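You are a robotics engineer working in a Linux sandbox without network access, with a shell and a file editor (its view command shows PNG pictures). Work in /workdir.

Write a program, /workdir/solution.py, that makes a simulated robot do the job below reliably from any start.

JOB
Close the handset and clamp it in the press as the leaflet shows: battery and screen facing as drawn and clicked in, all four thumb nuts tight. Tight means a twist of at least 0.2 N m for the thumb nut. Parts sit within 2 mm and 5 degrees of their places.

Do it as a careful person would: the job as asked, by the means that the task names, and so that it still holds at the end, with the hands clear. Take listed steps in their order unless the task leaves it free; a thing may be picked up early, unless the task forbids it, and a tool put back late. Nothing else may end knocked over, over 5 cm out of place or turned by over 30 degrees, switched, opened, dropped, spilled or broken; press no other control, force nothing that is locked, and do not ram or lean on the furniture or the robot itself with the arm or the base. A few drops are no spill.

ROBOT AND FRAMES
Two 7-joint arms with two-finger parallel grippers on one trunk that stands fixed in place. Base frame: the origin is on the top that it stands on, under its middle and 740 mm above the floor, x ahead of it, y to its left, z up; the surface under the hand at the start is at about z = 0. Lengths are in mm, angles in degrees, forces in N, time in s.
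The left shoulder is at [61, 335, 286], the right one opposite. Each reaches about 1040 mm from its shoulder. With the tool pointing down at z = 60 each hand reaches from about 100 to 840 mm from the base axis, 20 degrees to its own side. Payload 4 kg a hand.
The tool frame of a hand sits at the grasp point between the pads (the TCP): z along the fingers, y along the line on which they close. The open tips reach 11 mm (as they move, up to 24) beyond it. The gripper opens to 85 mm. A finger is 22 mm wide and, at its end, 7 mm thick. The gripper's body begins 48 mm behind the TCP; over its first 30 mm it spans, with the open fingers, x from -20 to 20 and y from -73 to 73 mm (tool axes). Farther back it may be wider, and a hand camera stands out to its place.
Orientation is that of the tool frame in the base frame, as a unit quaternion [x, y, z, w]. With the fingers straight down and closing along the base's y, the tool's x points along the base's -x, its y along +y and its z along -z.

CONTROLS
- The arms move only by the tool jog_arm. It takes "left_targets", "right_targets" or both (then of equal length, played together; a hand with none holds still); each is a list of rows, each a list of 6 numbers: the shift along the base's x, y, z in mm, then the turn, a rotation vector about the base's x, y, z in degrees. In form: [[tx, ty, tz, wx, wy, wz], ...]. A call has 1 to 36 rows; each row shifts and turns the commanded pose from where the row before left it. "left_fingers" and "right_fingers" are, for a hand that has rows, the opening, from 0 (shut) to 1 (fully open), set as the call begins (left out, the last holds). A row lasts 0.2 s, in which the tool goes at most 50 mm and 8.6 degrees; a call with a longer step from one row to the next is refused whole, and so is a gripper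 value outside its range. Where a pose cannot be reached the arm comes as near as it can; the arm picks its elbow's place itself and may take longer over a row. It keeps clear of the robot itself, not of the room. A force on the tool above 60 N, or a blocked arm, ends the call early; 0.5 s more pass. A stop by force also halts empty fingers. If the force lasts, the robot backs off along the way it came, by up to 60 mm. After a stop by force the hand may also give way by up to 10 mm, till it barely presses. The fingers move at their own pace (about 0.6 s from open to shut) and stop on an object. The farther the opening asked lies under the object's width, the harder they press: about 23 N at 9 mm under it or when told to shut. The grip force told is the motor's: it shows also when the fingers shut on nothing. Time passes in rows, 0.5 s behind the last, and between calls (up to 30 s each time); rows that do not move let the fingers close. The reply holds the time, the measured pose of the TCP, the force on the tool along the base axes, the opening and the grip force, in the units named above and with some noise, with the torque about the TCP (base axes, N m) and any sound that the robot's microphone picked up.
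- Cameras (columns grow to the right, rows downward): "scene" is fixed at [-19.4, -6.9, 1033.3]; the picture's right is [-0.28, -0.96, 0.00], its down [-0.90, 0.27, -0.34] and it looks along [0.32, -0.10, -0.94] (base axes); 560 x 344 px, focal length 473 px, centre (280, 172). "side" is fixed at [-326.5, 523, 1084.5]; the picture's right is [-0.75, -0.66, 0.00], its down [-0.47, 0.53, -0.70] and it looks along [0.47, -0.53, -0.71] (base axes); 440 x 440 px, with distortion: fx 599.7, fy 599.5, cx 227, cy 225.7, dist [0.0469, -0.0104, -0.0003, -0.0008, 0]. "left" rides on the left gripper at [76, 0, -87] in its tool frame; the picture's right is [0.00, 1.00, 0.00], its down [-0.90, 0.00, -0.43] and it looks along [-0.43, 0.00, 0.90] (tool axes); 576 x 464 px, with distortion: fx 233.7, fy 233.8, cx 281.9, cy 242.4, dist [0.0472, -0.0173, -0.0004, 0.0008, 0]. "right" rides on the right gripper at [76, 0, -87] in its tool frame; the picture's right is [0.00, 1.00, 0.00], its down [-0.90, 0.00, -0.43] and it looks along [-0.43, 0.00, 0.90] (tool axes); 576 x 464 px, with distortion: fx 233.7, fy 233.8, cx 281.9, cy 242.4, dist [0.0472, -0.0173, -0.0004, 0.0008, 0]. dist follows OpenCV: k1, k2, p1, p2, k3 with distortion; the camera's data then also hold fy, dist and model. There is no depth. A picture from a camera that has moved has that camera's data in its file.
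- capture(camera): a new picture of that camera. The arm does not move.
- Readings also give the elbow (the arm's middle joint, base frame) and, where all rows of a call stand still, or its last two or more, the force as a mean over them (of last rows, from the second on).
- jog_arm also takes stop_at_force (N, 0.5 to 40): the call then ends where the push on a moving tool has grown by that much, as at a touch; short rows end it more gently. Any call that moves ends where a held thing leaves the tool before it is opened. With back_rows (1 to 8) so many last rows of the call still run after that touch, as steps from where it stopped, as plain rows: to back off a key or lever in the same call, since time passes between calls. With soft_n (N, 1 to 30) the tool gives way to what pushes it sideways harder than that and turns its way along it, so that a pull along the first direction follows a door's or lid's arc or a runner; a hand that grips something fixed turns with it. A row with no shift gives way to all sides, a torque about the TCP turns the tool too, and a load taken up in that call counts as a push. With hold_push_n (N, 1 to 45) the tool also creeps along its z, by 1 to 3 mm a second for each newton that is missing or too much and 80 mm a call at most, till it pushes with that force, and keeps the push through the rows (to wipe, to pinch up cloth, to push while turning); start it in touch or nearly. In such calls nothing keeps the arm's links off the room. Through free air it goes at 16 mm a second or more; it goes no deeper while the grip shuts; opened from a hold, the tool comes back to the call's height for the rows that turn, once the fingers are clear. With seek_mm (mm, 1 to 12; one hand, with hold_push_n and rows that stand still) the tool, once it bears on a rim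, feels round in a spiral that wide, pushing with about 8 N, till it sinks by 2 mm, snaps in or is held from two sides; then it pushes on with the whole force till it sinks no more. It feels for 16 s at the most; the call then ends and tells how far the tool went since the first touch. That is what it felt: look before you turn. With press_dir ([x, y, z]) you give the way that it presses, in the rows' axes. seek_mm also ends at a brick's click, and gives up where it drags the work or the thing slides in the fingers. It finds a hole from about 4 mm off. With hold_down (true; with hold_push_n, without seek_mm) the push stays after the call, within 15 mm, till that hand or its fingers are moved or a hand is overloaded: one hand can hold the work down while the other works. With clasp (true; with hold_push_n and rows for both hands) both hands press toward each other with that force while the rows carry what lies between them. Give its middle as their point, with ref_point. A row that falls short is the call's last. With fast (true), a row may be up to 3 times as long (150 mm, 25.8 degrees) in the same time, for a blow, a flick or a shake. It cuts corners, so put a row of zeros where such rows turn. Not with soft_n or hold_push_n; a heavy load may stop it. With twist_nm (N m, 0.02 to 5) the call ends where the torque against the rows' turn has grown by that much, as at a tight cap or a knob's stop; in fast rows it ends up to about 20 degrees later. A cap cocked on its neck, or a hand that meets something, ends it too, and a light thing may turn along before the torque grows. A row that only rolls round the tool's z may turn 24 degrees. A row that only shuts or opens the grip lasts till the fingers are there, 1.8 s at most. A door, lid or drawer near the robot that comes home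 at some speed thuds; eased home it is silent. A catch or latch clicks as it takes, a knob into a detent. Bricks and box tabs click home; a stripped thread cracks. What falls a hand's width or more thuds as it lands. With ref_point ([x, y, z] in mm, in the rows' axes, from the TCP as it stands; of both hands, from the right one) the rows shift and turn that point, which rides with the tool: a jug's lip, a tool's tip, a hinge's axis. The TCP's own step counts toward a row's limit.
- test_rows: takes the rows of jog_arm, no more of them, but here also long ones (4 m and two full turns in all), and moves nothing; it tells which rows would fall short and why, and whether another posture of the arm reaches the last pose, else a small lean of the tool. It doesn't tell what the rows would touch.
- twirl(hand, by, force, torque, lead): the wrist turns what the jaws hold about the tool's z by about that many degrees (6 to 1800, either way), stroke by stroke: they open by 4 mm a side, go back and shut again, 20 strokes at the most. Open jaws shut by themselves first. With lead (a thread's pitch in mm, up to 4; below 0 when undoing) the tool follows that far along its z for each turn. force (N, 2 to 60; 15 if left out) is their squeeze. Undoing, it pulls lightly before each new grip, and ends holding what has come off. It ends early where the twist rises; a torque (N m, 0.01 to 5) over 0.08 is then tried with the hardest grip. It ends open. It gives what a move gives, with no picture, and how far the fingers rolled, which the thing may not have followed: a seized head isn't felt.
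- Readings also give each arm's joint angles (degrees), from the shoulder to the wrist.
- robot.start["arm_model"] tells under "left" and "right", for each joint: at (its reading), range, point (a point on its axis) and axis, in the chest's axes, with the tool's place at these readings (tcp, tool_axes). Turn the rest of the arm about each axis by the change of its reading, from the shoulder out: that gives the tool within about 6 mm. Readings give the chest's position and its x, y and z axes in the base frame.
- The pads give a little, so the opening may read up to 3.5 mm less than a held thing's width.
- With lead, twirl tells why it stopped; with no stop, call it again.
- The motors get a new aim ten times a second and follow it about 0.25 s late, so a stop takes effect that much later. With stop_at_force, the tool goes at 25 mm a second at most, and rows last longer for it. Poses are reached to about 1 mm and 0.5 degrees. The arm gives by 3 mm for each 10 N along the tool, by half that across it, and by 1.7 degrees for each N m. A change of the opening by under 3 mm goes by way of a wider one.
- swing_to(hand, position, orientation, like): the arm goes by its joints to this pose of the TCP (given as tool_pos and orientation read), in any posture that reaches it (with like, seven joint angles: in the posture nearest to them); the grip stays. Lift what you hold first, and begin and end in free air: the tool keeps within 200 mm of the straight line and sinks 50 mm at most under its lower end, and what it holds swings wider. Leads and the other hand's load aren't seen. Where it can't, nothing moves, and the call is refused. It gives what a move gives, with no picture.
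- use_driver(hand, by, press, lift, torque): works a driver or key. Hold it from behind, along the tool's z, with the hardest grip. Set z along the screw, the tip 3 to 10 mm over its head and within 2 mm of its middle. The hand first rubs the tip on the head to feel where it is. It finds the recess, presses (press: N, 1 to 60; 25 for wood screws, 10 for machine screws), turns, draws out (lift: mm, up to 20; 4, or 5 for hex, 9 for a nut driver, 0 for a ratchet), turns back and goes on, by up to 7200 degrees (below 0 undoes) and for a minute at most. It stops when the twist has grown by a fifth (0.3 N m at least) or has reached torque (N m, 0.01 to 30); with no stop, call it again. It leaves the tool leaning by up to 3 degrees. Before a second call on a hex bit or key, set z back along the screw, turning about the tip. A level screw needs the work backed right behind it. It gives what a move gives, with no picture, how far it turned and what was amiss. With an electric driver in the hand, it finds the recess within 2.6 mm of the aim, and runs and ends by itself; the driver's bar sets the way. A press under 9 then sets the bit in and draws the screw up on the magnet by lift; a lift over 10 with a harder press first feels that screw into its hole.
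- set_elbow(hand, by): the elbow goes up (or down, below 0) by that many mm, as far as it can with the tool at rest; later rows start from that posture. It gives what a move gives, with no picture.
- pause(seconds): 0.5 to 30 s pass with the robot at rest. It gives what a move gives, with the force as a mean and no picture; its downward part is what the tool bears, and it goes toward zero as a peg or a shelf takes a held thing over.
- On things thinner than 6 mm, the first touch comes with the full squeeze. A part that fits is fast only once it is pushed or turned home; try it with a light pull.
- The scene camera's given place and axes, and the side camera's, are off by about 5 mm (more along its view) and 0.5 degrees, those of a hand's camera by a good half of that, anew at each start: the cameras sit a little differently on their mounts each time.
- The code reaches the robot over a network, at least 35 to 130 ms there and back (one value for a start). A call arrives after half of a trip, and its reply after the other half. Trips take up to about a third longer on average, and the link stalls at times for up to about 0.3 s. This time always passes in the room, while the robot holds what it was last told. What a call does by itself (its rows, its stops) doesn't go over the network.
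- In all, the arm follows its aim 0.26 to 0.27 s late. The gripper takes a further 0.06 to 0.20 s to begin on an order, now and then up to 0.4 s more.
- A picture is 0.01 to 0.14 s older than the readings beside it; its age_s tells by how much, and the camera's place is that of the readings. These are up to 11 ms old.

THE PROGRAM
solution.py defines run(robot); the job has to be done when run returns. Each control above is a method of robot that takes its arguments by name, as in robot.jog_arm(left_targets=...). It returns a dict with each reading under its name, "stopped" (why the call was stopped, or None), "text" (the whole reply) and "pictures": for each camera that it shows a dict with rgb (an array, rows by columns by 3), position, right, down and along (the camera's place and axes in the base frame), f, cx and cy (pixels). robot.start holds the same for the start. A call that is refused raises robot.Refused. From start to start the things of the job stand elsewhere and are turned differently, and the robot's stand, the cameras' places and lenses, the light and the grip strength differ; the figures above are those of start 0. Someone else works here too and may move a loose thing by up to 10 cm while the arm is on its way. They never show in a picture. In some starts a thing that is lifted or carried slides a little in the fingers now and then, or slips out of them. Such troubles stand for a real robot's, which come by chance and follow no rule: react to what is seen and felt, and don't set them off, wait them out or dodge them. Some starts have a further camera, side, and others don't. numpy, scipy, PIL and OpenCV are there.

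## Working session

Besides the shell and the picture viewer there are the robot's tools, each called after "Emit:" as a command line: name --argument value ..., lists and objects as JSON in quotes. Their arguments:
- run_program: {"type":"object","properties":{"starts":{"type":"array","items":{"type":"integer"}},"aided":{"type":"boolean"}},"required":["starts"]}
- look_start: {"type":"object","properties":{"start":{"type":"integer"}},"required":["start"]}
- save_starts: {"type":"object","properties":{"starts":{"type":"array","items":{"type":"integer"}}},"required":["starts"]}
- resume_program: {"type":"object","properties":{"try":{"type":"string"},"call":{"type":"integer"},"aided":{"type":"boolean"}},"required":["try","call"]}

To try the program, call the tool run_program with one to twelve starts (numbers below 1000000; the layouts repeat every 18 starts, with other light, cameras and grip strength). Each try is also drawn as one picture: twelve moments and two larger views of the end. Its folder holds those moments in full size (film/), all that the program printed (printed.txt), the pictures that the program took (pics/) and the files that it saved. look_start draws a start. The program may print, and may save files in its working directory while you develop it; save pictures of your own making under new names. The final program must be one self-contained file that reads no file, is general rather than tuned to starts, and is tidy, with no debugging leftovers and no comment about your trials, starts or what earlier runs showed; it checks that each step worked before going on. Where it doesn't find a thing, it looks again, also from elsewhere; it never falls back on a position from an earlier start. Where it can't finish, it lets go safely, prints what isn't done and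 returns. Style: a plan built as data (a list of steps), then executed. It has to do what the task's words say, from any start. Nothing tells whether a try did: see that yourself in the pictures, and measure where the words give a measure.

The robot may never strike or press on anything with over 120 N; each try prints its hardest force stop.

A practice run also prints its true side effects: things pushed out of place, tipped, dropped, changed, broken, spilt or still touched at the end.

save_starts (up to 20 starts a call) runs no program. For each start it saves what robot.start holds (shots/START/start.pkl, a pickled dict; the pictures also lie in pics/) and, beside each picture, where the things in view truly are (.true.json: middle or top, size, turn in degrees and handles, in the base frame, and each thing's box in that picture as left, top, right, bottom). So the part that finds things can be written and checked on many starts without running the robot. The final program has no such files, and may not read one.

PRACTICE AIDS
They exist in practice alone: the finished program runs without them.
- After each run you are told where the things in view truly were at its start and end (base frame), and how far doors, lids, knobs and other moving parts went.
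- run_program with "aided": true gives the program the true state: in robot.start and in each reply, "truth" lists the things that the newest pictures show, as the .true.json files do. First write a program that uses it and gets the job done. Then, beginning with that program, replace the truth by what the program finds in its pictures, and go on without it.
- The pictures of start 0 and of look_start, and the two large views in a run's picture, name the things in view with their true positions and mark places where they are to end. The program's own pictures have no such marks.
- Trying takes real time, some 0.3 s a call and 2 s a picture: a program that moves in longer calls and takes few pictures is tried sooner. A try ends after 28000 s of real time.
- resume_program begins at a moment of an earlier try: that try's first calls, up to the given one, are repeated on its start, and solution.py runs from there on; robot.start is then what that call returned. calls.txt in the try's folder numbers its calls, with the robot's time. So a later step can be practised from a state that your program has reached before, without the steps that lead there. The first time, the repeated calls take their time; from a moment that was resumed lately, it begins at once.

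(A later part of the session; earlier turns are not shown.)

```bash
cd /workdir/dev; ls; wc -l a_core.py b_parts.py c_see.py d_job.py; cat mk.sh
```

```text
a.png
a_core.bak
a_core.py
b.png
b_parts.bak
b_parts.py
c.png
c1.py
c2.py
c3.py
c_see.bak
c_see.py
cal005.npy
cals.pkl
cand
d_job.bak
d_job.py
data.py
dbg.py
drop.py
drop1.py
ds.py
e_survey.py
ed.py
falls.pkl
falls.py
k1.py
kin.py
lg.sh
m1.py
m10.py
m11.py
m12.py
m13.py
m14.py
m15.py
m2.py
m3.py
m4.py
m5.py
m6.py
m7.py
m8.py
m9.py
mk.sh
mkres.py
mont.py
moved.py
p1.py
p10.py
p11.py
p12.py
p13.py
p14.py
p15.py
p16.py
p17.py
p18.py
p19.py
p2.py
p20.py
p21.py
p22.py
p23.py
p3.py
p4.py
p5.py
p6.py
p7.py
p8.py
p9.py
q1.py
q2.py
q3.py
sol038.py
spy.py
t1.py
t2.py
t3.py
tab.py
truth.py
vis0.py
vw.py
x1.py
xlib.py
  404 a_core.py
  205 b_parts.py
  390 c_see.py
  578 d_job.py
 1577 total
#!/bin/bash
# mk.sh parts... -> solution.py
cd /workdir/dev; for f in "$@"; do cat $f.py; echo; echo; done > ../solution.py; python -m py_compile ../solution.py
```

```bash
cd /workdir/dev; cat a_core.py
```

```text
"""Close the handset and clamp it in the screen press, in the leaflet's order.

The right hand does the work and finds everything with its own camera. Lengths are in mm
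and angles in degrees. A pose is a 4x4 matrix; a part's pose lies in its middle, with x
along its length and z along its height.
"""
import contextlib
import functools
import heapq
import itertools
from collections.abc import Callable
from dataclasses import dataclass, field
from typing import NamedTuple

import cv2
import numpy as np
from scipy import fft
from scipy.spatial.transform import Rotation


class Setback(Exception):
    """A step did not go as meant. It may be tried again after a fresh look."""


# ---------------------------------------------------------------- geometry

UP = np.array([0.0, 0.0, 1.0])


def frame(shift=(0, 0, 0), turn=(0, 0, 0)):
    """The pose with this position and this rotation vector."""
    pose = np.eye(4)
    pose[:3, :3] = cv2.Rodrigues(np.radians(np.array(turn, float)))[0]
    pose[:3, 3] = shift
    return pose


def spin(angle):
    return frame(turn=(0, 0, angle))


FLIP = frame(turn=(180, 0, 0))


def pointing(point, heading, lean=0):
    """The tool pointing down, its camera toward the heading; a lean lowers the camera."""
    return frame(point) @ spin(heading) @ frame(turn=(0, lean, 0)) @ FLIP


def raised(pose, height):
    return frame((0, 0, height)) @ pose


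def backed(pose, distance):
    """The tool drawn back along its fingers."""
    return pose @ frame((0, 0, -distance))


def eased(pose, distance):
    """The tool drawn up as steeply as it can be without going sideways between its fingers."""
    way = UP - pose[2, 1] * pose[:3, 1]
    return frame(distance * way / norm(way)) @ pose


def coming(pose, distance):
    """The tool on its way to a grip: it waits in line with the part, and comes down steeply from there."""
    return backed(pose, distance) if distance >= HOVER else eased(pose, distance)


def moved(pose, step):
    """The pose shifted, and turned about its own origin, along the outer axes."""
    result = frame(pose[:3, 3] + step[:3], step[3:])
    result[:3, :3] = result[:3, :3] @ pose[:3, :3]
    return result


def step_to(start, goal):
    """The shift and the turn that lead from one pose to another."""
    turn = cv2.Rodrigues(goal[:3, :3] @ start[:3, :3].T)[0].ravel()
    return np.r_[goal[:3, 3] - start[:3, 3], np.degrees(turn)]


def apply(pose, points):
    return np.asarray(points, float) @ pose[:3, :3].T + pose[:3, 3]


def inverse(pose):
    return np.linalg.inv(pose)


def norm(vectors):
    return np.linalg.norm(vectors, axis=-1)


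def wrap(angle):
    return (angle + 180) % 360 - 180


def azimuth(vector):
    return np.degrees(np.arctan2(vector[1], vector[0]))


def slope(pose):
    """The angle between the pose's z axis and the vertical, up or down."""
    return np.degrees(np.arccos(min(1.0, abs(pose[2, 2]))))


def turn_to(first, second):
    """The shortest turn that takes the first direction into the second."""
    side = np.cross(first, second)
    return side / max(norm(side), 1e-9) * np.degrees(np.arctan2(norm(side), first @ second))


def tipping(axis):
    return turn_to(UP, axis)


def levelled(pose):
    """The pose turned about its origin, by as little as it takes to make its z axis upright or level."""
    axis = pose[:3, 2]
    wanted = np.sign(axis[2]) * UP if slope(pose) < 60 else axis * [1, 1, 0]
    return moved(pose, np.r_[0, 0, 0, turn_to(axis, wanted)])


def lattice(*axes):
    return np.stack(np.meshgrid(*axes, indexing="ij"), -1).reshape(-1, len(axes))


def ring(radius, height, pitch=45):
    angles = np.radians(range(0, 360, pitch))
    return np.c_[radius * np.cos(angles), radius * np.sin(angles), 0 * angles + height]


@dataclass
class Solid:
    """An upright prism with rounded corners, to be kept clear of."""
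    pose: np.ndarray
    size: tuple
    corner: float = 0

    def distance(self, points):
        beyond = abs(apply(inverse(self.pose), points)) - np.array(self.size) / 2
        flat = beyond[..., :2] + self.corner
        side = norm(np.maximum(flat, 0)) + np.minimum(flat.max(-1), 0) - self.corner
        both = np.stack([side, beyond[..., 2]], -1)
        return norm(np.maximum(both, 0)) + np.minimum(both.max(-1), 0)


def column(point, diameter, height):
    return Solid(frame((point[0], point[1], height / 2)), (diameter, diameter, height), diameter / 2)


# ---------------------------------------------------------------- the robot

TRUNK = [column((0, 0), 96, 60), column((0, 0), 36, 2000), Solid(frame((0, 0, 96)), (142, 54, 20))]
HOVER = 48              # the hand waits and looks this far from where it grips or lets go
WRIST = 310             # from the tool point back to the wrist's bend
HAND_BALLS = np.array(  # x, y, z, radius: camera, its bracket, the box opposite, the wrist
    [(76, 0, -87, 21), (52, 0, -106, 16), (-45, 0, -82, 24), (-45, 0, -103, 24),
     (58, 22, -187, 36), (58, -22, -187, 36), (0, 0, -105, 38)]
    + [(0, 0, z, 46) for z in range(-140, -341, -25)], float)


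def tip_depth(gap):
    """How far the fingertips reach beyond the tool point."""
    return float(np.interp(gap, [0, 20, 33, 45, 59, 70, 85], [24, 24.2, 23.3, 21.7, 19.2, 16.4, 11.1]))


def finger_blocks(gap, counts=(2, 2, 2)):
    """The fingers' links as clouds of points in the tool frame."""
    half, tip = gap / 2, tip_depth(gap)
    sections = np.array([  # z, half width, inner and outer y
        (tip, 11, half, half + 7), (tip - 12, 11, half, half + 8), (tip - 36, 12, half, half + 15),
        (tip - 43, 20, half - 1, half + 22), (tip - 53, 20, half - 3, half + 32),
        (-88, 20, 0, 48 + 0.6 * half)])
    along, across, out = lattice(*[np.linspace(0, 1, count) for count in counts]).T
    blocks = []
    for side, (first, last) in itertools.product((1, -1), zip(sections, sections[1:])):
        z, width, inner, outer = (first + along[:, None] * (last - first)).T
        blocks.append(np.c_[(2 * across - 1) * width, side * (inner + out * (outer - inner)), z])
    return blocks


def hand_balls(gap, load=()):
    """The hand, with the points of what it holds, as balls in the tool frame."""
    points = np.concatenate(finger_blocks(gap, (3, 5, 3)) + [np.reshape(load, (-1, 3))])
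    return np.r_[np.c_[points, np.zeros(len(points))], HAND_BALLS]


def clearance(poses, balls, solids):
    """The least distance from the hand at these poses to the solids, or from its body to the table."""
    points = np.array([apply(pose, balls[:, :3]) for pose in poses])
    low, high = points.min((0, 1)) - 70, points.max((0, 1)) + 70
    least = min(25.0, (points[..., 2] - balls[:, 3])[:, balls[:, 3] > 0].min() - 5)
    for solid in solids:
        if norm(np.clip(solid.pose[:3, 3], low, high) - solid.pose[:3, 3]) < norm(solid.size) / 2:
            least = min(least, (solid.distance(points) - balls[:, 3]).min())
    return least


class Chain:
    """The kinematics of one arm, in its posture with the elbow up."""

    def __init__(self, start, side):
        model = start["arm_model"][side]
        chest = frame(start["chest position"])
        chest[:3, :3] = np.transpose(start["chest axes"])
        self.home, self.limits = np.array(model["at"]), np.array(model["range"])
        self.points, self.axes = apply(chest, model["point"]), np.array(model["axis"]) @ chest[:3, :3].T
        self.tool = frame(model["tcp"])
        self.tool[:3, :3] = np.transpose(model["tool_axes"])
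        self.tool = chest @ self.tool
        self.shoulder = np.r_[self.points[0, :2], self.points[1, 2]]

    def forward(self, joints):
        """The tool's pose, and how it moves with each joint."""
        pose, points, axes = np.eye(4), [], []
        for point, axis, angle in zip(self.points, self.axes, joints - self.home):
            points.append(apply(pose, point))
            axes.append(pose[:3, :3] @ axis)
            pose = pose @ frame(point, axis * angle) @ frame(-point)
        pose = pose @ self.tool
        return pose, np.c_[np.radians(np.cross(axes, pose[:3, 3] - points)), axes].T

    def wrist(self, pose):
        """From the shoulder to the wrist."""
        return pose[:3, 3] - WRIST * pose[:3, 2] - self.shoulder

    def twist(self, pose):
        """How far the hand is turned from having its camera on the side away from the shoulder."""
        upright = frame(turn=-tipping(-pose[:3, 2])) @ pose
        return wrap(azimuth(upright[:3, 0]) - azimuth(self.wrist(pose)))

    def strain(self, pose):
        """A cost for twisting the hand and for swinging the arm far round."""
        return abs(self.twist(pose)) / 25 + max(0, abs(azimuth(self.wrist(pose))) - 60) / 5

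    def solve(self, pose):
        """The joint angles for this pose, or None if they would come close to a limit."""
        if not 240 < norm(self.wrist(pose)) < 725:
            return None
        side = self.axes[0, 2]
        joints = np.array([side * azimuth(self.wrist(pose)), 20, 0, 115, 0, 45, side * self.twist(pose)])
        free, weights = [0, 1, 3, 4, 5, 6], np.array([1, 1, 1, 5, 5, 5])
        for _ in range(25):
            reached, rates = self.forward(joints)
            error = weights * step_to(reached, pose)
            if abs(error).max() < 0.3:
                margin = np.minimum(wrap(joints) - self.limits[:, 0], self.limits[:, 1] - wrap(joints))
                return wrap(joints) if (margin > [10, 5, 0, 1.5, 10, 5, 10]).all() else None
            rates = weights[:, None] * rates[:, free]
            change = np.linalg.solve(rates.T @ rates + 0.03 * np.eye(6), rates.T @ error)
            joints[free] += change * min(1, 25 / abs(change).max())
        return None

    def path(self, start, goal, level, roll=0):
        """Poses from start to goal, crossing at this height or above, clear of the shoulder.

        The last joint's angle at the start, roll, tells which way round the hand is twisted.
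        """
        ends = [np.r_[pose[:2, 3], max(pose[2, 3], level), tipping(-pose[:3, 2]), near + wrap(self.twist(pose) - near)]
                for pose, near in ((start, roll), (goal, 0))]
        sweep = azimuth(self.wrist(goal)) - azimuth(self.wrist(start))
        change = ends[1] - ends[0]
        count = max(norm(change[:3]) / 38, np.hypot(norm(change[3:6]), change[6] + sweep) / 8)
        nearest = min(275, norm(self.wrist(start)), norm(self.wrist(goal)))
        poses = []
        for state in np.linspace(*ends, int(count) + 2):
            pose = frame(state[:3], state[3:6])
            wrist = self.wrist(pose @ FLIP)
            needed = np.sqrt(max(nearest ** 2 - wrist[2] ** 2, 0))
            pose[:2, 3] += wrist[:2] * max(needed / norm(wrist[:2]) - 1, 0)
            poses.append(pose @ spin(state[6] + azimuth(wrist)) @ FLIP)
        return poses + [goal]

    def paths(self, start, goal, roll):
        """Ways from start to goal: ever higher ones, then such that go round the shoulder."""
        levels = (0, 85, 110, 150, 210, 280)
        for level in levels:
            yield self.path(start, goal, level, roll)
        bearings = np.linspace(*[azimuth(self.wrist(pose)) for pose in (start, goal)], 5)
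        for (radius, chosen), level in itertools.product(((280, [2]), (215, [1, 2, 3, 4]), (215, range(5))), levels[2:]):
            stops = [pointing((*self.shoulder[:2], level), bearings[k]) @ frame((radius, 0, 0)) for k in chosen]
            legs = zip([start] + stops, stops + [goal])
            yield [pose for leg in legs for pose in self.path(*leg, level, roll if leg[0] is start else 0)]


def subdivided(start, poses, stride=40, twist=8.4):
    """The way through the poses, cut into steps no longer than a row's."""
    result = []
    for pose in poses:
        step = step_to(start, pose)
        count = int(np.ceil(max(norm(step[:3]) / stride, norm(step[3:]) / twist) - 0.01))
        result += [moved(start, step * (k + 1) / count) for k in range(count)]
        start = result[-1] if result else start
    return result


class Arm:
    """One arm. Every move is reckoned from the measured pose."""

    def __init__(self, robot, side):
        self.robot, self.side, self.reply = robot, side, robot.start
        self.chain = Chain(robot.start, side)
        self.snapped = False

    def call(self, control, **arguments):
        try:
            self.reply = getattr(self.robot, control)(**arguments)
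        except self.robot.Refused as refusal:
            raise Setback(f"{control} was refused: {refusal}") from refusal
        self.listen(self.reply)
        if "left the tool" in (self.reply["stopped"] or ""):
            raise Setback("the part slipped out of the fingers")
        return self.reply["stopped"]

    def listen(self, reply):
        self.snapped |= "snap" in reply["text"].partition("heard:")[2].split("\n")[0]
        return reply

    def read(self, name):
        return np.array(self.reply[f"{self.side}_{name}"], float)

    @property
    def pose(self):
        pose = frame(self.read("tool_pos"))
        pose[:3, :3] = Rotation.from_quat(self.read("orientation")).as_matrix()
        return pose

    @property
    def gap(self):
        return float(self.read("finger_gap"))

    @property
    def bears(self):
        """Whether the hand is pressing on something."""
        return norm(self.read("contact_force")) > 4

    def jog(self, rows, gap=None, **options):
        """Run the rows. Returns why they were stopped, if they were."""
        if gap is not None:
            options[f"{self.side}_fingers"] = float(np.clip(gap / 85, 0, 1))
        rows = np.reshape(rows, (-1, 6)).round(3).tolist() or [[0.0] * 6]
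        for first in range(0, len(rows), 36):
            if self.call("jog_arm", **{f"{self.side}_targets": rows[first:first + 36]}, **options):
                break
        return self.reply["stopped"]

    def follow(self, poses, gap=None, stride=40, **options):
        poses = [self.pose] + subdivided(self.pose, poses, stride)
        return self.jog([step_to(*pair) for pair in zip(poses, poses[1:])], gap, **options)

    def move(self, *poses, gap=None, stride=40):
        """Go through free air."""
        stopped = self.follow(poses, gap, stride)
        miss = norm(step_to(self.pose, poses[-1])[:3])
        if stopped or miss > 8:
            raise Setback(f"a move ended {miss:.0f} mm short: {stopped or 'out of reach'}")

    def settle(self, pose):
        """Take out what friction leaves of a move's error."""
        for _ in range(6):
            error = step_to(self.pose, pose)
            if not self.bears and (norm(error[:2]) > 0.55 or abs(error[2]) > 0.7 or norm(error[3:]) > 0.5):
                self.jog([error])

    def touch(self, pose, force, stride=5):
        """Go slowly toward the pose until something pushes back. Returns the way left."""
        start = self.pose
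        way = step_to(start, pose)[:3]
        self.follow([pose], stride=stride, stop_at_force=force)
        return step_to(self.pose, pose)[:3] @ way / norm(way)

    def fingers(self, gap):
        self.jog([], gap)

    def swing(self, pose):
        """Go to the pose by the joints, ending with the elbow up."""
        quaternion = Rotation.from_matrix(pose[:3, :3]).as_quat()
        joints = self.chain.solve(pose)
        if joints is None or self.call("swing_to", hand=self.side, position=pose[:3, 3].tolist(),
                                       orientation=quaternion.tolist(), like=joints.tolist()):
            raise Setback("the arm could not swing to its place")

    def way(self, goal, solids, gap=None, load=()):
        """The lowest way to the goal that is clear of the solids, or None."""
        start, balls = self.pose, hand_balls(max(self.gap, gap or 0), load)
        wanted = min(10, clearance([start, goal], balls, solids) - 1)
        best, most = None, min(wanted, 2) - 0.01
        for path in self.chain.paths(start, goal, self.read("joint angles")[6]):
            room = clearance(subdivided(start, path, 15), balls, solids)
            if room > most:
                best, most = path, room
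            if room >= wanted:
                break
        return best

    def travel(self, goal, solids, gap=None, load=()):
        path = self.way(goal, solids, gap, load)
        if path is None:
            raise Setback("there is no clear way for the hand")
        self.move(*path, gap=gap)
        if abs(self.read("joint angles")[2]) > 35:
            self.call("set_elbow", hand=self.side, by=300)
```

```bash
cd /workdir/dev; cat b_parts.py
```

```text
# ---------------------------------------------------------------- the parts

@dataclass(frozen=True)
class Shape:
    name: str
    size: tuple             # length, width, height
    corner: float           # radius of the outline's corners
    bite: float = 6         # how far the fingertips should reach past its waist
    waist: float = 0        # where it is gripped, above its middle
    bore: float = 0         # diameter of the hole, for the round parts
    hub: float = 0          # height of the narrow foot that it stands on
    period: int = 360       # turned by this angle it fits its place just as well
    count: int = 1

    @property
    def handle(self):
        """The size of what the fingers hold it by."""
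        return KNOB.size if self is PLATE else self.size

    @property
    def width(self):
        return self.handle[1]

    @property
    def round(self):
        return self.corner == self.size[0] / 2

    @property
    def flat(self):
        """Whether it is gripped by its long edges, rather than by something round."""
        return not self.round and self is not PLATE

    @property
    def ends(self):
        """The ways up in which it fits its place."""
        return [np.eye(4), FLIP] if self is SLEEVE else [np.eye(4)]

    def span(self, grip):
        """Its width between the fingers with this grip."""
        across = abs(grip[:3, 1])
        return across @ self.size if self.flat else (norm(across[:2]), across[2]) @ np.array(self.handle[1:])

    def askew(self, grip):
        """The angle by which the tool must lean, with this grip, to hold the part upright by its width."""
        if abs(grip[2, 1]) > 0.06 or self.span(grip) > self.width + 5:
            return 90
        return min(np.degrees(np.arccos(np.clip(-(end @ grip)[2, 2], -1, 1))) for end in self.ends)


BASE = Shape("press base", (160, 128, 16), 9)
BLUE_PAD = Shape("blue pad", (124, 59, 4), 8, period=180)
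HANDSET = Shape("open handset", (124, 59, 7), 8)
BATTERY = Shape("battery", (80, 33, 4), 1)
SCREEN = Shape("screen", (124, 59, 4), 8)
RED_PAD = Shape("red pad", (124, 59, 5), 8, bite=5, period=180)
SLEEVE = Shape("sleeve", (14, 14, 19), 7, bite=3.5, bore=6.5, period=15, count=4)
PLATE = Shape("clear plate", (144, 118, 8), 8, bite=5, waist=22, period=180)
KNOB = Shape("knob", (28, 28, 16), 14)
NUT = Shape("thumb nut", (25.5, 25.5, 15), 12.75, waist=2.5, bore=6, hub=5, period=15, count=4)

LEANS = np.array([0, 2.5, -2.5, 5, -5, 9, -9, 14, -14, 20, -20, 27, -27, 35, -35, 45, -45])
HUB_RADIUS = 7.2
KNOB_ON_PLATE = frame((0, 0, 22))
STUDS = [(52, 48), (-52, -48), (-52, 48), (52, -48)]    # on the base, in crosswise order
STUD_TOP, GUIDE_TOP = 34, 16.5                          # above the base's top face
STAND_TOP = 14                                          # each flat part waits on a stand that is a little smaller
PITCH = 1.0                                             # of the studs' thread
NEIGHBOURS = [                                          # the leaflet, the tray and the cloth, in the base's frame
    (frame((168, 0, -8), (0, 30, 0)) @ frame((50, 0, 150)), (100, 1200, 310)),
    (frame((5, -535, 7)), (180, 350, 30)),
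    (frame((-180, -540, 14)), (150, 280, 44))]


@dataclass(eq=False)
class Part:
    shape: Shape
    pose: np.ndarray
    score: float = 0
    views: list = field(default_factory=list)   # the pictures that show it at this pose

    @property
    def position(self):
        return self.pose[:3, 3]

    @property
    def bottom(self):
        return apply(self.pose, hull_points(self.shape))[:, 2].min()

    @property
    def top(self):
        return apply(self.pose, hull_points(self.shape))[:, 2].max()

    @property
    def lying(self):
        return slope(self.pose) > 60

    @property
    def sure(self):
        """Whether it was seen so well that further pictures are not worth taking."""
        return self.score > 0.4 and len(self.views) > 5 if self.lying else self.score > 0.25

    def solids(self):
        solids = [Solid(self.pose, self.shape.size, self.shape.corner)]
        if self.shape is PLATE:
            solids.append(Solid(self.pose @ frame((0, 0, 15)), (28, 28, 30), 14))
        if self.shape is BASE:
            solids += [Solid(self.pose @ pose, size) for pose, size in NEIGHBOURS]
            for x, y in np.sign(STUDS):
                solids.append(Solid(self.pose @ frame((52 * x, 48 * y, 8)), (6, 6, 2 * STUD_TOP), 3))
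                solids.append(Solid(self.pose @ frame((60 * x, 27.5 * y, 8)), (15, 15, 2 * GUIDE_TOP)))
        return solids


@functools.cache
def hull_points(shape):
    """Points round a part's rims."""
    half = np.array(shape.size) / 2
    if not shape.bore:
        return lattice(np.linspace(-1, 1, 9), np.linspace(-1, 1, 5), (-1, 1)) * half
    rims = [(half[0], half[2]), (half[0], shape.hub - half[2]), (HUB_RADIUS, -half[2])]
    return np.concatenate([ring(*rim, 30) for rim in rims])


def tips_level(tool, gap):
    """The height of the fingertips' lowest corner."""
    return apply(tool, lattice((-11, 11), (-gap / 2 - 7, gap / 2 + 7), [tip_depth(gap)]))[:, 2].min()


class Option(NamedTuple):
    """A pose that the tool might take, to look, to grip a part or to let go of it."""
    cost: float
    tool: np.ndarray
    gap: float = 85
    part: Part = None
    bite: float = 0         # how far the fingertips reach past the least that holds the part

    @property
    def grip(self):
        return inverse(self.part.pose) @ self.tool


def squares(part):
    """Yield the tool's poses in the part's waist that close across it from above, in line with its axes."""
    shape, pose = part.shape, part.pose @ frame(part.shape.waist * UP)
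    if not shape.flat and slope(pose) > 1:
        pose = pose @ spin(azimuth(pose[2, :2]))
    closings = [spin(heading) for heading in range(0, 360, 90 if shape.flat else 15)]
    closings += [frame(turn=(roll, 0, 0)) for roll in (90, -90) if shape is not PLATE]
    for closing, quarter in itertools.product(closings, range(0, 360, 90)):
        square = pose @ closing @ pointing((0, 0, 0), 0, quarter)
        if (shape.span(closing) < 82 and square[2, 2] < -0.3
                and abs(square[2, 1]) < (0.8 if shape.flat else 0.3 if part.lying else 0.6)):
            yield square


def grips(part, most=45):
    """Yield ways to take hold of a part, leaning at most so far from square.

    A flat part is best gripped in its middle, with the fingertips well past its underside.
    One that leans may be gripped a little askew, by its ends, or by the faces at its upper edge.
    """
    shape, inner = part.shape, inverse(part.pose)
    for square in squares(part):
        length, _, depth = abs(inner[:3, :3] @ square[:3, :3]).T @ shape.size / 2
        roll = np.degrees(np.arcsin(square[2, 1]))
        offsets, floors, skews, lip = (0, 5.5, -5.5, 8.5, -8.5), [part.bottom], [0], 0
        if shape.flat:
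            square, lip = backed(square, max(0, depth - 5)), min(depth, 5) - 0.5
            offsets, floors = np.linspace(-0.72, 0.72, 7) * length, {0, part.bottom}
            skews = np.arange(0, min(abs(roll), 20) + 1, 5)
        for skew, lean, offset in itertools.product(skews, LEANS[abs(LEANS) <= most], offsets):
            middle = square @ frame((offset * shape.flat, 0, 0))
            level = square @ frame((offset, 0, 0), (skew * np.sign(roll), 0, 0))
            span, slant = shape.span(inner @ level), shape.width / 2 * abs(level[:3, 2] @ square[:3, 1])
            slant *= span / shape.width
            deepest = backed(level @ frame((0, 0, shape.bite + slant), (0, lean, 0)), tip_depth(span))
            for floor in floors if deepest[2, 2] < -0.64 else ():
                lift = max(0, floor + 0.3 - tips_level(deepest, span))
                tool = eased(deepest, lift / np.sqrt(1 - deepest[2, 1] ** 2))
                bite = tip_depth(span) - slant - apply(inverse(tool), middle[:3, 3])[2]
                cost = 2 * shape.askew(inner @ tool) + slope(tool) + 150 * abs(tool[2, 1]) + abs(offset)
                cost += 8 * max(0, shape.bite - bite) + 40 * max(0, 3 - bite - lip) * shape.flat
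                for play in (18 if shape.bore else 12, 7) if bite + lip > 1.2 else ():
                    yield Option(cost + 10 * (play == 7), tool, min(85, span + play), part, bite + lip)


def ranked(options, chain, solids, retreat):
    """Yield the options that the arm can reach and leave untouched, cheapest first.

    retreat(pose, mm) is the way out. The fingers must also have room to close on a part that they grip.
    """
    numbers, balls = itertools.count(), functools.cache(hand_balls)
    queue = [(option.cost + chain.strain(option.tool), next(numbers), False, option) for option in options]
    heapq.heapify(queue)
    while queue:
        cost, number, checked, option = heapq.heappop(queue)
        if checked:
            yield option
            continue
        poses = [retreat(option.tool, distance) for distance in (1.5, 10, 25, HOVER)]
        closed = option.part.shape.span(option.grip) + 3 if option.bite else option.gap
        if clearance(poses[:1], balls(round(closed, 1)), solids) > 1:
            room = clearance(poses, balls(round(option.gap, 1)), solids)
            if room > 1 and chain.solve(poses[0]) is not None and chain.solve(poses[-1]) is not None:
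                heapq.heappush(queue, (cost + 2 * max(0, 9 - room) ** 1.5, number, True, option))
```

```bash
cd /workdir/dev; cat c_see.py
```

```text
# ---------------------------------------------------------------- pictures

class Mount:
    """How the hand's camera sits off the place that the robot gives for it."""
    error = np.eye(4)


class View:
    """A picture of the hand's camera."""

    def __init__(self, picture, tool, gap, mount, load=()):
        self.image, self.tool, self.mount = np.float32(picture["rgb"]), tool, mount
        self.given = frame(picture["position"])
        self.given[:3, :3] = np.transpose([picture["right"], picture["down"], picture["along"]])
        self.focal = np.array([picture["f"], picture.get("fy", picture["f"])])
        self.centre = np.array([picture["cx"], picture["cy"]])
        self.lens = picture.get("dist", np.zeros(5))
        self.free = np.zeros(self.image.shape[:2], np.uint8)
        self.free[4:-75, 4:-4] = 1          # the gripper's body fills the lowest rows
        for block in finger_blocks(gap) + ([load] if len(load) else []):
            cv2.fillConvexPoly(self.free, cv2.convexHull(self.project(apply(tool, block)).astype(np.int32)), 0)
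        self.free = cv2.erode(self.free, np.ones((5, 5), np.uint8))

    @property
    def camera(self):
        return self.given @ self.mount.error

    def project(self, points, camera=None):
        """The columns and rows at which these points show."""
        seen = apply(inverse(self.camera if camera is None else camera), points)
        flat = np.clip(seen[..., :2] / np.maximum(seen[..., 2:], 1), -1.6, 1.6)
        square = np.minimum((flat ** 2).sum(-1, keepdims=True), 3)
        k1, k2, p1, p2, k3 = self.lens
        radial = 1 + square * (k1 + square * (k2 + square * k3)) + 2 * (flat @ [p2, p1])[..., None]
        return (flat * radial + square * [p2, p1]) * self.focal + self.centre

    def colours(self, pixels):
        if not pixels.size:
            return np.zeros((*pixels.shape[:-1], 3))
        grid = np.float32(pixels).reshape(-1, *pixels.shape[-2:])
        return cv2.remap(self.image, grid, None, cv2.INTER_CUBIC).reshape(*pixels.shape[:-1], 3)

    def shows(self, pixels):
        columns, rows = np.moveaxis(np.clip(pixels, 0, np.array(self.free.shape[::-1]) - 1).astype(int), -1, 0)
        return self.free[rows, columns] > 0


@functools.cache
def outline(size, corner):
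    """Points round a rectangle with rounded corners, and their outward normals."""
    points, normals = [], []
    for quarter in range(4):
        turn = spin(90 * quarter)[:3, :3]
        ahead, aside = np.roll(size[:2], quarter) / 2 - corner
        count = int(aside / 2)
        angles = np.radians(np.r_[np.zeros(count), np.arange(7.5, 90, 15) if corner > 2 else []])
        offsets = np.r_[(np.arange(count) + 0.5) / max(count, 1) * 2 - 1, np.ones(len(angles) - count)] * aside
        outward = np.c_[np.cos(angles), np.sin(angles), 0 * angles]
        points.append((np.c_[0 * angles + ahead, offsets, 0 * angles] + corner * outward) @ turn.T)
        normals.append(outward @ turn.T)
    return np.concatenate(points), np.concatenate(normals)


@dataclass
class Looks:
    """What a part looks like."""
    levels: tuple           # the heights that its underside is likely to rest at
    least: float            # the least score at which it counts as seen
    tint: tuple             # the mix of red, green and blue in which it outshines what lies round it
    patches: list           # (colour, points); the first one sets the brightness
    inlays: tuple = ()      # (size, middle, 1 if it outshines the rest, else -1)


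DARK, BLACK, WHITE, GREY = (43, 37, 31), (41, 37, 33), (183, 165, 137), (110, 98, 83)
PAD_POINTS = lattice((-55, -20, 20, 55), (-24, 0, 24), [2])
LOOKS = {
    BASE: Looks((0,), 0.6, (1, 0, -0.6),
                [(GREY, lattice((-74, -30, 0, 30, 74), (-57, 0, 57), [8])),
                 (DARK, np.r_[lattice((-65, 65), (-27, 27), [24]), lattice((-59, 59), (-32.5, 32.5), [24])])]),
    BLUE_PAD: Looks((14, 5, 0), 0.6, (-1, 0, 1), [((46, 86, 124), PAD_POINTS)]),
    RED_PAD: Looks((14, 5, 0), 0.6, (1, -1, 0), [((138, 45, 26), PAD_POINTS)]),
    HANDSET: Looks((14, 5, 0), 0.35, (1, 0.3, -0.7),
                   [((126, 111, 91), lattice((-25, 2, 30), [18.5], [2.6])),
                    (DARK, lattice((-35, -5, 25), (-18, 0), [0])),
                    ((132, 70, 21), lattice([54], (0, 6, 12), [2])),
                    ((104, 78, 50), lattice([43], (-20, -8, 4), [-1]))],
                   [((20, 13), (-25, 18.5, 2.6), 1), ((26, 13), (2.1, 18.5, 2.6), 1), ((24, 13), (30.2, 18.5, 2.6), 1),
                    ((7.5, 21.7), (54, 6.2, 2.1), 1), ((80.6, 34), (-2.6, -7.5, -0.3), -1)]),
    BATTERY: Looks((14, 5, 0), 0.35, (0.3, 0, -1),
                   [((165, 108, 20), lattice([36], (-11, 0, 11), [2])),
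                    (DARK, lattice((-36, -14, -2, 26), (-11, 0, 11), [2])),
                    (WHITE, lattice([-26], (-10, 0, 10), [2]))],
                   [((9.4, 24.3), (-26.1, 0, 2.3), -1)]),
    SCREEN: Looks((14, 5, 0), 0.45, (0.5, 0.5, 0.5),
                  [(WHITE, lattice((-49, 49, 58), (-10, 10), [2])),
                   (DARK, lattice((-38, 0, 38), (-19, 0, 19), [2])),
                   (WHITE, lattice([53.3], (-15, 15), [2])), (GREY, lattice([-53.3], (-15, 15), [2]))],
                  [((88.7, 50.7), (0, 0, 2.5), -1)]),
    SLEEVE: Looks((0, 5), 0.28, (0.7, 0.5, 0), [(WHITE, ring(5.2, 9.5)), (DARK, ring(0.7, 9.5))]),
    NUT: Looks((0, 5), 0.25, (1, -1, 0), [((157, 29, 20), ring(8, 7.5)), (DARK, ring(0.7, 7.5))]),
    KNOB: Looks((23, 18), 0.45, (-0.5, -0.5, -0.5), [(BLACK, np.r_[ring(5, 8), ring(11, 8)])]),
    PLATE: Looks((5, 0), 0.3, (-2.5, 1.6, 0.6), [(BLACK, ring(9, 30))]),
}


def edges(shape, eye):
    """The edges that a part shows to an eye in its frame: points, their directions, the ways outward."""
    points, normals = outline(shape.size, shape.corner)
    along, top, bottom = np.cross(UP, normals), shape.size[2] / 2, shape.hub - shape.size[2] / 2
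    rays = (eye - points) / norm(eye)
    facing = (rays * normals).sum(1)
    apart = facing * abs(rays[:, 2]) * (top - bottom) > 0.012 * norm(eye)
    found = []
    for side, height in ((1, top), (-1, bottom)):
        if side * (eye[2] - height) > 0:
            chosen = (facing <= 0) | apart
            found.append((points[chosen] + height * UP, along[chosen], normals[chosen]))
            if shape.bore and abs(eye[2]) > 0.4 * norm(eye):
                found.append((normals * shape.bore / 2 + side * top * UP, along, -normals))
            if shape.hub and side < 0:
                near = apart & (facing > 0)
                found.append((normals[near] * HUB_RADIUS - top * UP, along[near], normals[near]))
        else:
            chosen = (facing > 0) & ((facing < 0.35) | bool(shape.bore))    # more aslant, what it rests on shows
            found.append((points[chosen] + height * UP, along[chosen], normals[chosen] + side * UP))
    if shape.round and norm(eye[:2]) > 0.3 * norm(eye):
        reach = np.degrees(np.arccos(min(1, shape.corner / norm(eye[:2]))))
        for angle in azimuth(eye) + np.array([reach, -reach]):
            line = apply(spin(angle), lattice([shape.corner], [0], np.arange(bottom + 2, top - 1, 2.5)))
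            found.append((line, 0 * line + UP, line * [1, 1, 0]))
    for size, middle, sign in LOOKS[shape].inlays if eye[2] > 0.2 * norm(eye) else ():
        points, normals = outline(size, 1)
        found.append((points + middle, np.cross(UP, normals), sign * normals))
    if shape is PLATE:
        points, *ways = edges(KNOB, eye - PLATE.waist * UP)
        found.append((points + PLATE.waist * UP, *ways))
    return [np.concatenate(each) for each in zip(*found)]


def matches(shape, pose, view, reach):
    """For the part's edge points in view: the nearby edge in the picture, its normal and its contrast."""
    points, *ways = edges(shape, apply(inverse(pose), view.camera[:3, 3]))
    pixels = view.project(apply(pose, points))
    along, outward = (view.project(apply(pose, points + 0.1 * way)) - pixels for way in ways)
    along /= np.maximum(norm(along), 1e-9)[:, None]
    across = along[:, ::-1] * [1, -1]
    across *= np.where((across * outward).sum(1, keepdims=True) < 0, -1, 1)
    steps = np.arange(-reach - 1.5, reach + 1.6, 0.5)
    lines = pixels[:, None] + steps[:, None] * across[:, None]
    profile = view.colours(lines + np.multiply.outer([-1, 0, 1], along)[:, :, None]).mean(0)
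    drop = profile[:, :-2] - profile[:, 2:]
    change = np.maximum(drop @ LOOKS[shape].tint, 0.1 * norm(drop))
    before, here, after = change[:, :-2], change[:, 1:-1], change[:, 2:]
    peaks = np.where((here >= before) & (here > after), here, 0)
    places = steps[2:-2] + 0.25 * (before - after) / np.minimum(before - 2 * here + after, -1e-6)
    best = np.arange(len(points)), (np.sqrt(peaks) * np.exp(-0.5 * (steps[2:-2] / reach) ** 2)).argmax(1)
    targets = pixels + np.clip(places[best], -reach - 1, reach + 1)[:, None] * across
    seen = view.shows(lines).all(1)
    return points[seen], targets[seen], across[seen], np.minimum(peaks[best][seen] / 6, 1)


def fit(shape, pose, views, play, reaches=(5, 3, 2, 1.5), mount_play=(0,) * 6, axes=None):
    """Move a part's pose, within its play along and about its axes, till its edges meet the pictures'.

    With mount_play the camera's mount is corrected as well. With axes the play is in that frame.
    """
    axes = pose if axes is None else axes
    spread, values, mount = np.r_[play, mount_play], np.zeros(12), views[0].mount
    free, first, inner = np.flatnonzero(spread), mount.error, inverse(axes) @ pose

    def state(values):
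        return axes @ frame(values[:3], values[3:6]) @ inner, first @ frame(values[6:9], values[9:])

    def misses(values):
        at, error = state(values)
        return np.concatenate([((view.project(apply(at, points), view.given @ error) - targets) * across).sum(1)
                               for view, (points, targets, across, _) in zip(views, found)])

    for reach in reaches:
        found = [matches(shape, state(values)[0], view, reach) for view in views]
        contrast, miss = np.concatenate([each[3] for each in found]), misses(values)
        rates = np.array([misses(values + 0.01 * np.eye(12)[k]) - miss for k in free]).T * 100
        change = np.zeros(len(free))
        for scale in (reach, reach / 2, reach / 4, reach / 4):
            weights = contrast ** 2 / (1 + ((miss + rates @ change) / scale) ** 2) ** 2
            change = -np.linalg.solve(rates.T * weights @ rates + np.diag(spread[free] ** -2.0),
                                      rates.T * weights @ miss + values[free] / spread[free] ** 2)
        values[free] += change
        mount.error = state(values)[1]
    return state(values)[0]


def support(shape, pose, view, share=0.6):
    """The share of the part's edges that the picture bears out; zero if too few of them are in view."""
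    points, targets, _, contrast = matches(shape, pose, view, 1.5)
    if len(points) <= share * len(edges(shape, apply(inverse(pose), view.camera[:3, 3]))[0]):
        return 0.0
    return np.mean(contrast * np.exp(-(norm(view.project(apply(pose, points)) - targets) / 1.2) ** 2))


def likeness(shape, pose, view):
    """How well the picture's colours agree with the part's, from 0 to 1, however bright the light."""
    eye = apply(inverse(pose), view.camera[:3, 3])
    openness = np.clip(eye[2] / norm(eye) / 0.6, -1, 1) if shape.bore else 1
    if shape.bore and slope(pose) > 60:     # its ends lie in the shade: go by its upper side
        pose, openness = frame(pose[:3, 3] + 0.35 * shape.size[0] * UP), 0
    gain, scores = None, []
    for colour, points in LOOKS[shape].patches[:None if abs(openness) == 1 else 1]:
        pixels = view.project(apply(pose, points * [1, 1, openness]))
        if view.shows(pixels).any():
            wanted = np.log(np.add(colour, 40))
            errors = np.log(np.maximum(view.colours(pixels[view.shows(pixels)]), 0) + 40) - wanted
            light, hue = errors.mean(1), errors.std(1) / (0.08 + 0.45 * wanted.std())
            gain = np.clip(np.median(light), -0.35, 0.35) if gain is None else gain
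            if colour is DARK:
                light, hue = np.maximum(light, gain), hue / 4
            scores.append(np.exp(-((light - gain) / 0.55) ** 2 - hue ** 2).mean())
    return np.sqrt(np.mean(scores) * min(scores)) if scores else 0.0


def proposals(shape, rest, view, count):
    """The poses, turned and shifted from a way of resting, at which a part's outline fits best."""
    cell, eye = min(3, shape.size[1] / 13), view.camera[:3, 3]
    cells = fft.next_fast_len(int(2.2 * eye[2] / cell))
    span, top = (np.arange(cells) - cells / 2) * cell, rest[2, 3] + shape.size[2 * bool(slope(rest) < 80)] / 2
    ground = lattice(eye[0] + span, eye[1] + span, [top]).reshape(cells, cells, 3)
    pixels = view.project(ground)
    along_x, along_y = np.gradient(cv2.GaussianBlur(view.colours(pixels) @ np.float32(LOOKS[shape].tint), (0, 0), 0.8))
    spectrum = fft.fft2((along_x + 1j * along_y) * view.shows(pixels) / (np.hypot(along_x, along_y) + 4))
    points, _, outward = edges(shape, apply(inverse(rest), 1e4 * UP))
    yaws = range(0, 360, 6 if not shape.round else 20 if slope(rest) > 1 else 360)
    scores = []
    for yaw in yaws:
        turn, pattern = (spin(yaw) @ rest)[:2, :3], np.zeros_like(spectrum)
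        np.add.at(pattern, tuple(np.rint(turn @ points.T / cell).astype(int)), -outward @ turn.T @ [1, 1j])
        scores.append(fft.ifft2(spectrum * fft.fft2(pattern).conj()).real / len(points))
    best = np.max(scores, 0)
    peaks = np.argwhere((best == cv2.dilate(best, np.ones((7, 7)))) & (best > 0.12))
    peaks = sorted(map(tuple, peaks), key=lambda peak: -best[peak])[:count]
    return [frame(ground[peak] * [1, 1, 0]) @ spin(yaws[np.argmax([score[peak] for score in scores])]) @ rest
            for peak in peaks]


def score(shape, pose, view):
    return support(shape, pose, view) * likeness(shape, pose, view)


def agreement(shape, pose, views):
    """How well these pictures together bear out the part's edges."""
    return np.mean([support(shape, pose, view) ** 2 for view in views] or 0) ** 0.5


def showing(part, views):
    """The pictures that have most of the part in view, not too far aslant."""
    return [view for view in views if norm(view.camera[:2, 3] - part.position[:2]) < 1.3 * view.camera[2, 3]
            and support(part.shape, part.pose, view) > 0]


def nearest(views, pose):
    return sorted(views, key=lambda view: norm(view.camera[:3, 3] - pose[:3, 3]))[:6]


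def along_sight(pose, view, rise):
    """The pose moved along the view's line of sight, till it has risen by so much."""
    ray = pose[:3, 3] - view.camera[:3, 3]
    return frame(ray * rise / ray[2]) @ pose


def facing(shape, pose, view):
    """The pose, or the pose turned end for end if that looks more like the picture."""
    return max((pose, pose @ spin(180)), key=lambda each: score(shape, each, view))


def resting(shape, view, chance, levels):
    """Yield poses at which a picture may show a part that rests level."""
    rests = [frame((0, 0, level + shape.size[2] / 2)) for level in levels[::2]]
    for rest in rests + [frame((0, 0, levels[0] + 7), (0, 90, 0))] * (shape is SLEEVE):
        for pose in proposals(shape, rest, view, 16 if shape.bore else 4):
            if chance(pose[:3, 3]):
                pose = fit(shape, pose, [view], (5, 5, 0, 0, 0, 5), (4, 2), axes=frame(pose[:3, 3]))
                yield facing(shape, pose, view)


def leaning(shape, view, chance):
    """Yield poses at which a picture may show a flat part that leans on something.

    A narrowed outline tells how far the part is tilted, but not which way; both are tried.
    """
    for height, tilt in itertools.product((14, 34), (0, 30, 45, 57, 67)):
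        for pose in proposals(shape, frame((0, 0, height), (tilt, 0, 0)), view, 2):
            level = pose @ frame(turn=(-tilt, 0, 0))
            _, aside, above = apply(inverse(level), view.camera[:3, 3])
            aslant = np.arctan2(-aside, above)
            for side in (1, -1) if chance(pose[:3, 3]) else ():
                roll = np.degrees(aslant + side * np.arccos(np.cos(np.radians(tilt)) * np.cos(aslant)))
                start = facing(shape, level @ frame(turn=(roll, 0, 0)), view)
                yield fit(shape, start, [view], (8, 8, 8, 20, 10, 8), (7, 5, 4, 3, 2))


def tumbled(shape, view, chance, views):
    """Yield poses at which a picture may show a round part in any attitude; the other views give the range."""
    for tilt in (0, 90):
        for pose in proposals(shape, frame((0, 0, 20), (0, tilt, 0)), view, 12):
            if not chance(pose[:3, 3]):
                continue
            sight = frame(pose[:3, 3], tipping(view.camera[:3, 3] - pose[:3, 3]))
            side_on = sight @ frame(-pose[:3, 3]) @ pose
            starts = [side_on @ frame(turn=(0, turn, 0)) for turn in (-35, 0, 35)] if tilt else [pose, sight]
            pose = max((fit(shape, start, [view], (4, 4, 0, 25, 25, 25), (4, 3, 2), axes=sight) for start in starts),
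                       key=lambda each: score(shape, each, view))
            if score(shape, pose, view) > 0.25:
                others = [other for other in nearest(views, pose) if other is not view]
                poses = [along_sight(pose, view, height - pose[2, 3]) for height in range(7, 85, 3)]
                agreed = [agreement(shape, each, others) for each in poses]
                if max(agreed) > 0.3:
                    yield poses[np.argmax(agreed)]


def measure(shape, pose, views, levels):
    """The part that lies near this pose, as the pictures that show it place it.

    It rests level on one of the levels, unless a pose of its own fits clearly better.
    """
    views = showing(Part(shape, pose), views)
    if not views:
        return Part(shape, pose)
    clearest = max(views, key=lambda view: score(shape, pose, view))
    poses = [pose, pose @ FLIP] if shape.hub else [pose]
    rests = [along_sight(levelled(each), clearest, level - Part(shape, levelled(each)).bottom)
             for each, level in itertools.product(poses, levels)]
    play = (3, 3, 0, 0, 0, 5 * bool(slope(pose) > 60 or not shape.bore))
    tried = [(0, fit(shape, rest, views, play, (4, 2.5, 1.5), axes=frame(rest[:3, 3])))
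             for rest in sorted(rests, key=lambda rest: -agreement(shape, rest, views))[:3]]
    play = (3, 3, 3, 15, 15, 0 if shape.bore else 5)
    tried += [(0.1, fit(shape, each, views, play, (4, 3, 3, 2, 2, 1.5))) for each in poses]
    pose = max(tried, key=lambda each: agreement(shape, each[1], views) - each[0])[1]
    scores = np.array([score(shape, pose, view) for view in views])
    best = np.sqrt(np.sort(np.r_[scores, 0.6 * scores.max() * (len(views) < 3)])[-2:].prod())
    return Part(shape, pose, best, [view for view, each in zip(views, scores) if each > 0.4 * best])


def find(shape, views, wanted, chance, levels, fallen=False):
    """Up to so many parts of a shape. chance(point) tells how likely one is to lie there, from 0 to 1.

    Fallen parts are looked for in any attitude, not only as resting on the levels.
    """
    if shape is PLATE:
        knobs = find(KNOB, views, wanted, chance, np.add(levels, 18), fallen)
        return [plate_at(knob, levels) for knob in knobs]
    found, parts = [], []
    for view in views:
        if not fallen:
            poses = resting(shape, view, chance, levels)
        else:
            poses = tumbled(shape, view, chance, views) if shape.round else leaning(shape, view, chance)
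        for pose in poses:
            if score(shape, pose, view) > 0.15 and not any(
                    view in part.views and norm(pose[:2, 3] - part.position[:2]) < 4
                    and abs(pose[:3, 2] @ part.pose[:3, 2]) > 0.95 for part in found):
                found.append(measure(shape, pose, views, levels))
    for part in found:      # much looks like a tumbled part in a picture or two, so all must bear it out
        if shape.round and (fallen or part.lying):
            part.score *= agreement(shape, part.pose, showing(part, views))
    found = [part for part in found if part.score > LOOKS[shape].least and part.bottom > -2 and chance(part.position)]
    for part in found:
        part.score *= chance(part.position)
    for part in sorted(found, key=lambda part: min(slope(part.pose), 40) / 2000 - part.score):
        if all(norm(part.position - other.position) > 0.9 * shape.size[1] for other in parts):
            parts.append(part)
    return parts[:wanted]


def base_in(view):
    """The pose of the press's base, or None if it doesn't show. The camera's mount may still be off."""
    rest = frame((0, 0, BASE.size[2] / 2))
    for pose in proposals(BASE, rest, view, 4):
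        pose = fit(BASE, pose, [view], (5, 5, 6, 3, 3, 5), (4, 4, 3, 2, 1.5))
        if score(BASE, pose, view) > LOOKS[BASE].least:
            return frame(pose[:3, 3] * [1, 1, 0]) @ spin(wrap(2 * azimuth(pose[:3, 0])) / 2) @ rest
    return None


def plate_at(knob, levels):
    """The clear plate under its knob."""
    views = nearest(knob.views, knob.pose)
    upright = knob.pose if knob.pose[2, 2] > 0 else knob.pose @ FLIP
    play = (1, 1, 1, *[8 * bool(slope(upright) > 1)] * 2, 6)
    poses = [fit(PLATE, upright @ inverse(KNOB_ON_PLATE) @ spin(yaw), views, play, (8, 6, 4, 3, 2), axes=upright)
             for yaw in range(0, 180, 9)]
    return measure(PLATE, max(poses, key=lambda pose: sum(support(PLATE, pose, view) for view in views)), views, levels)
```

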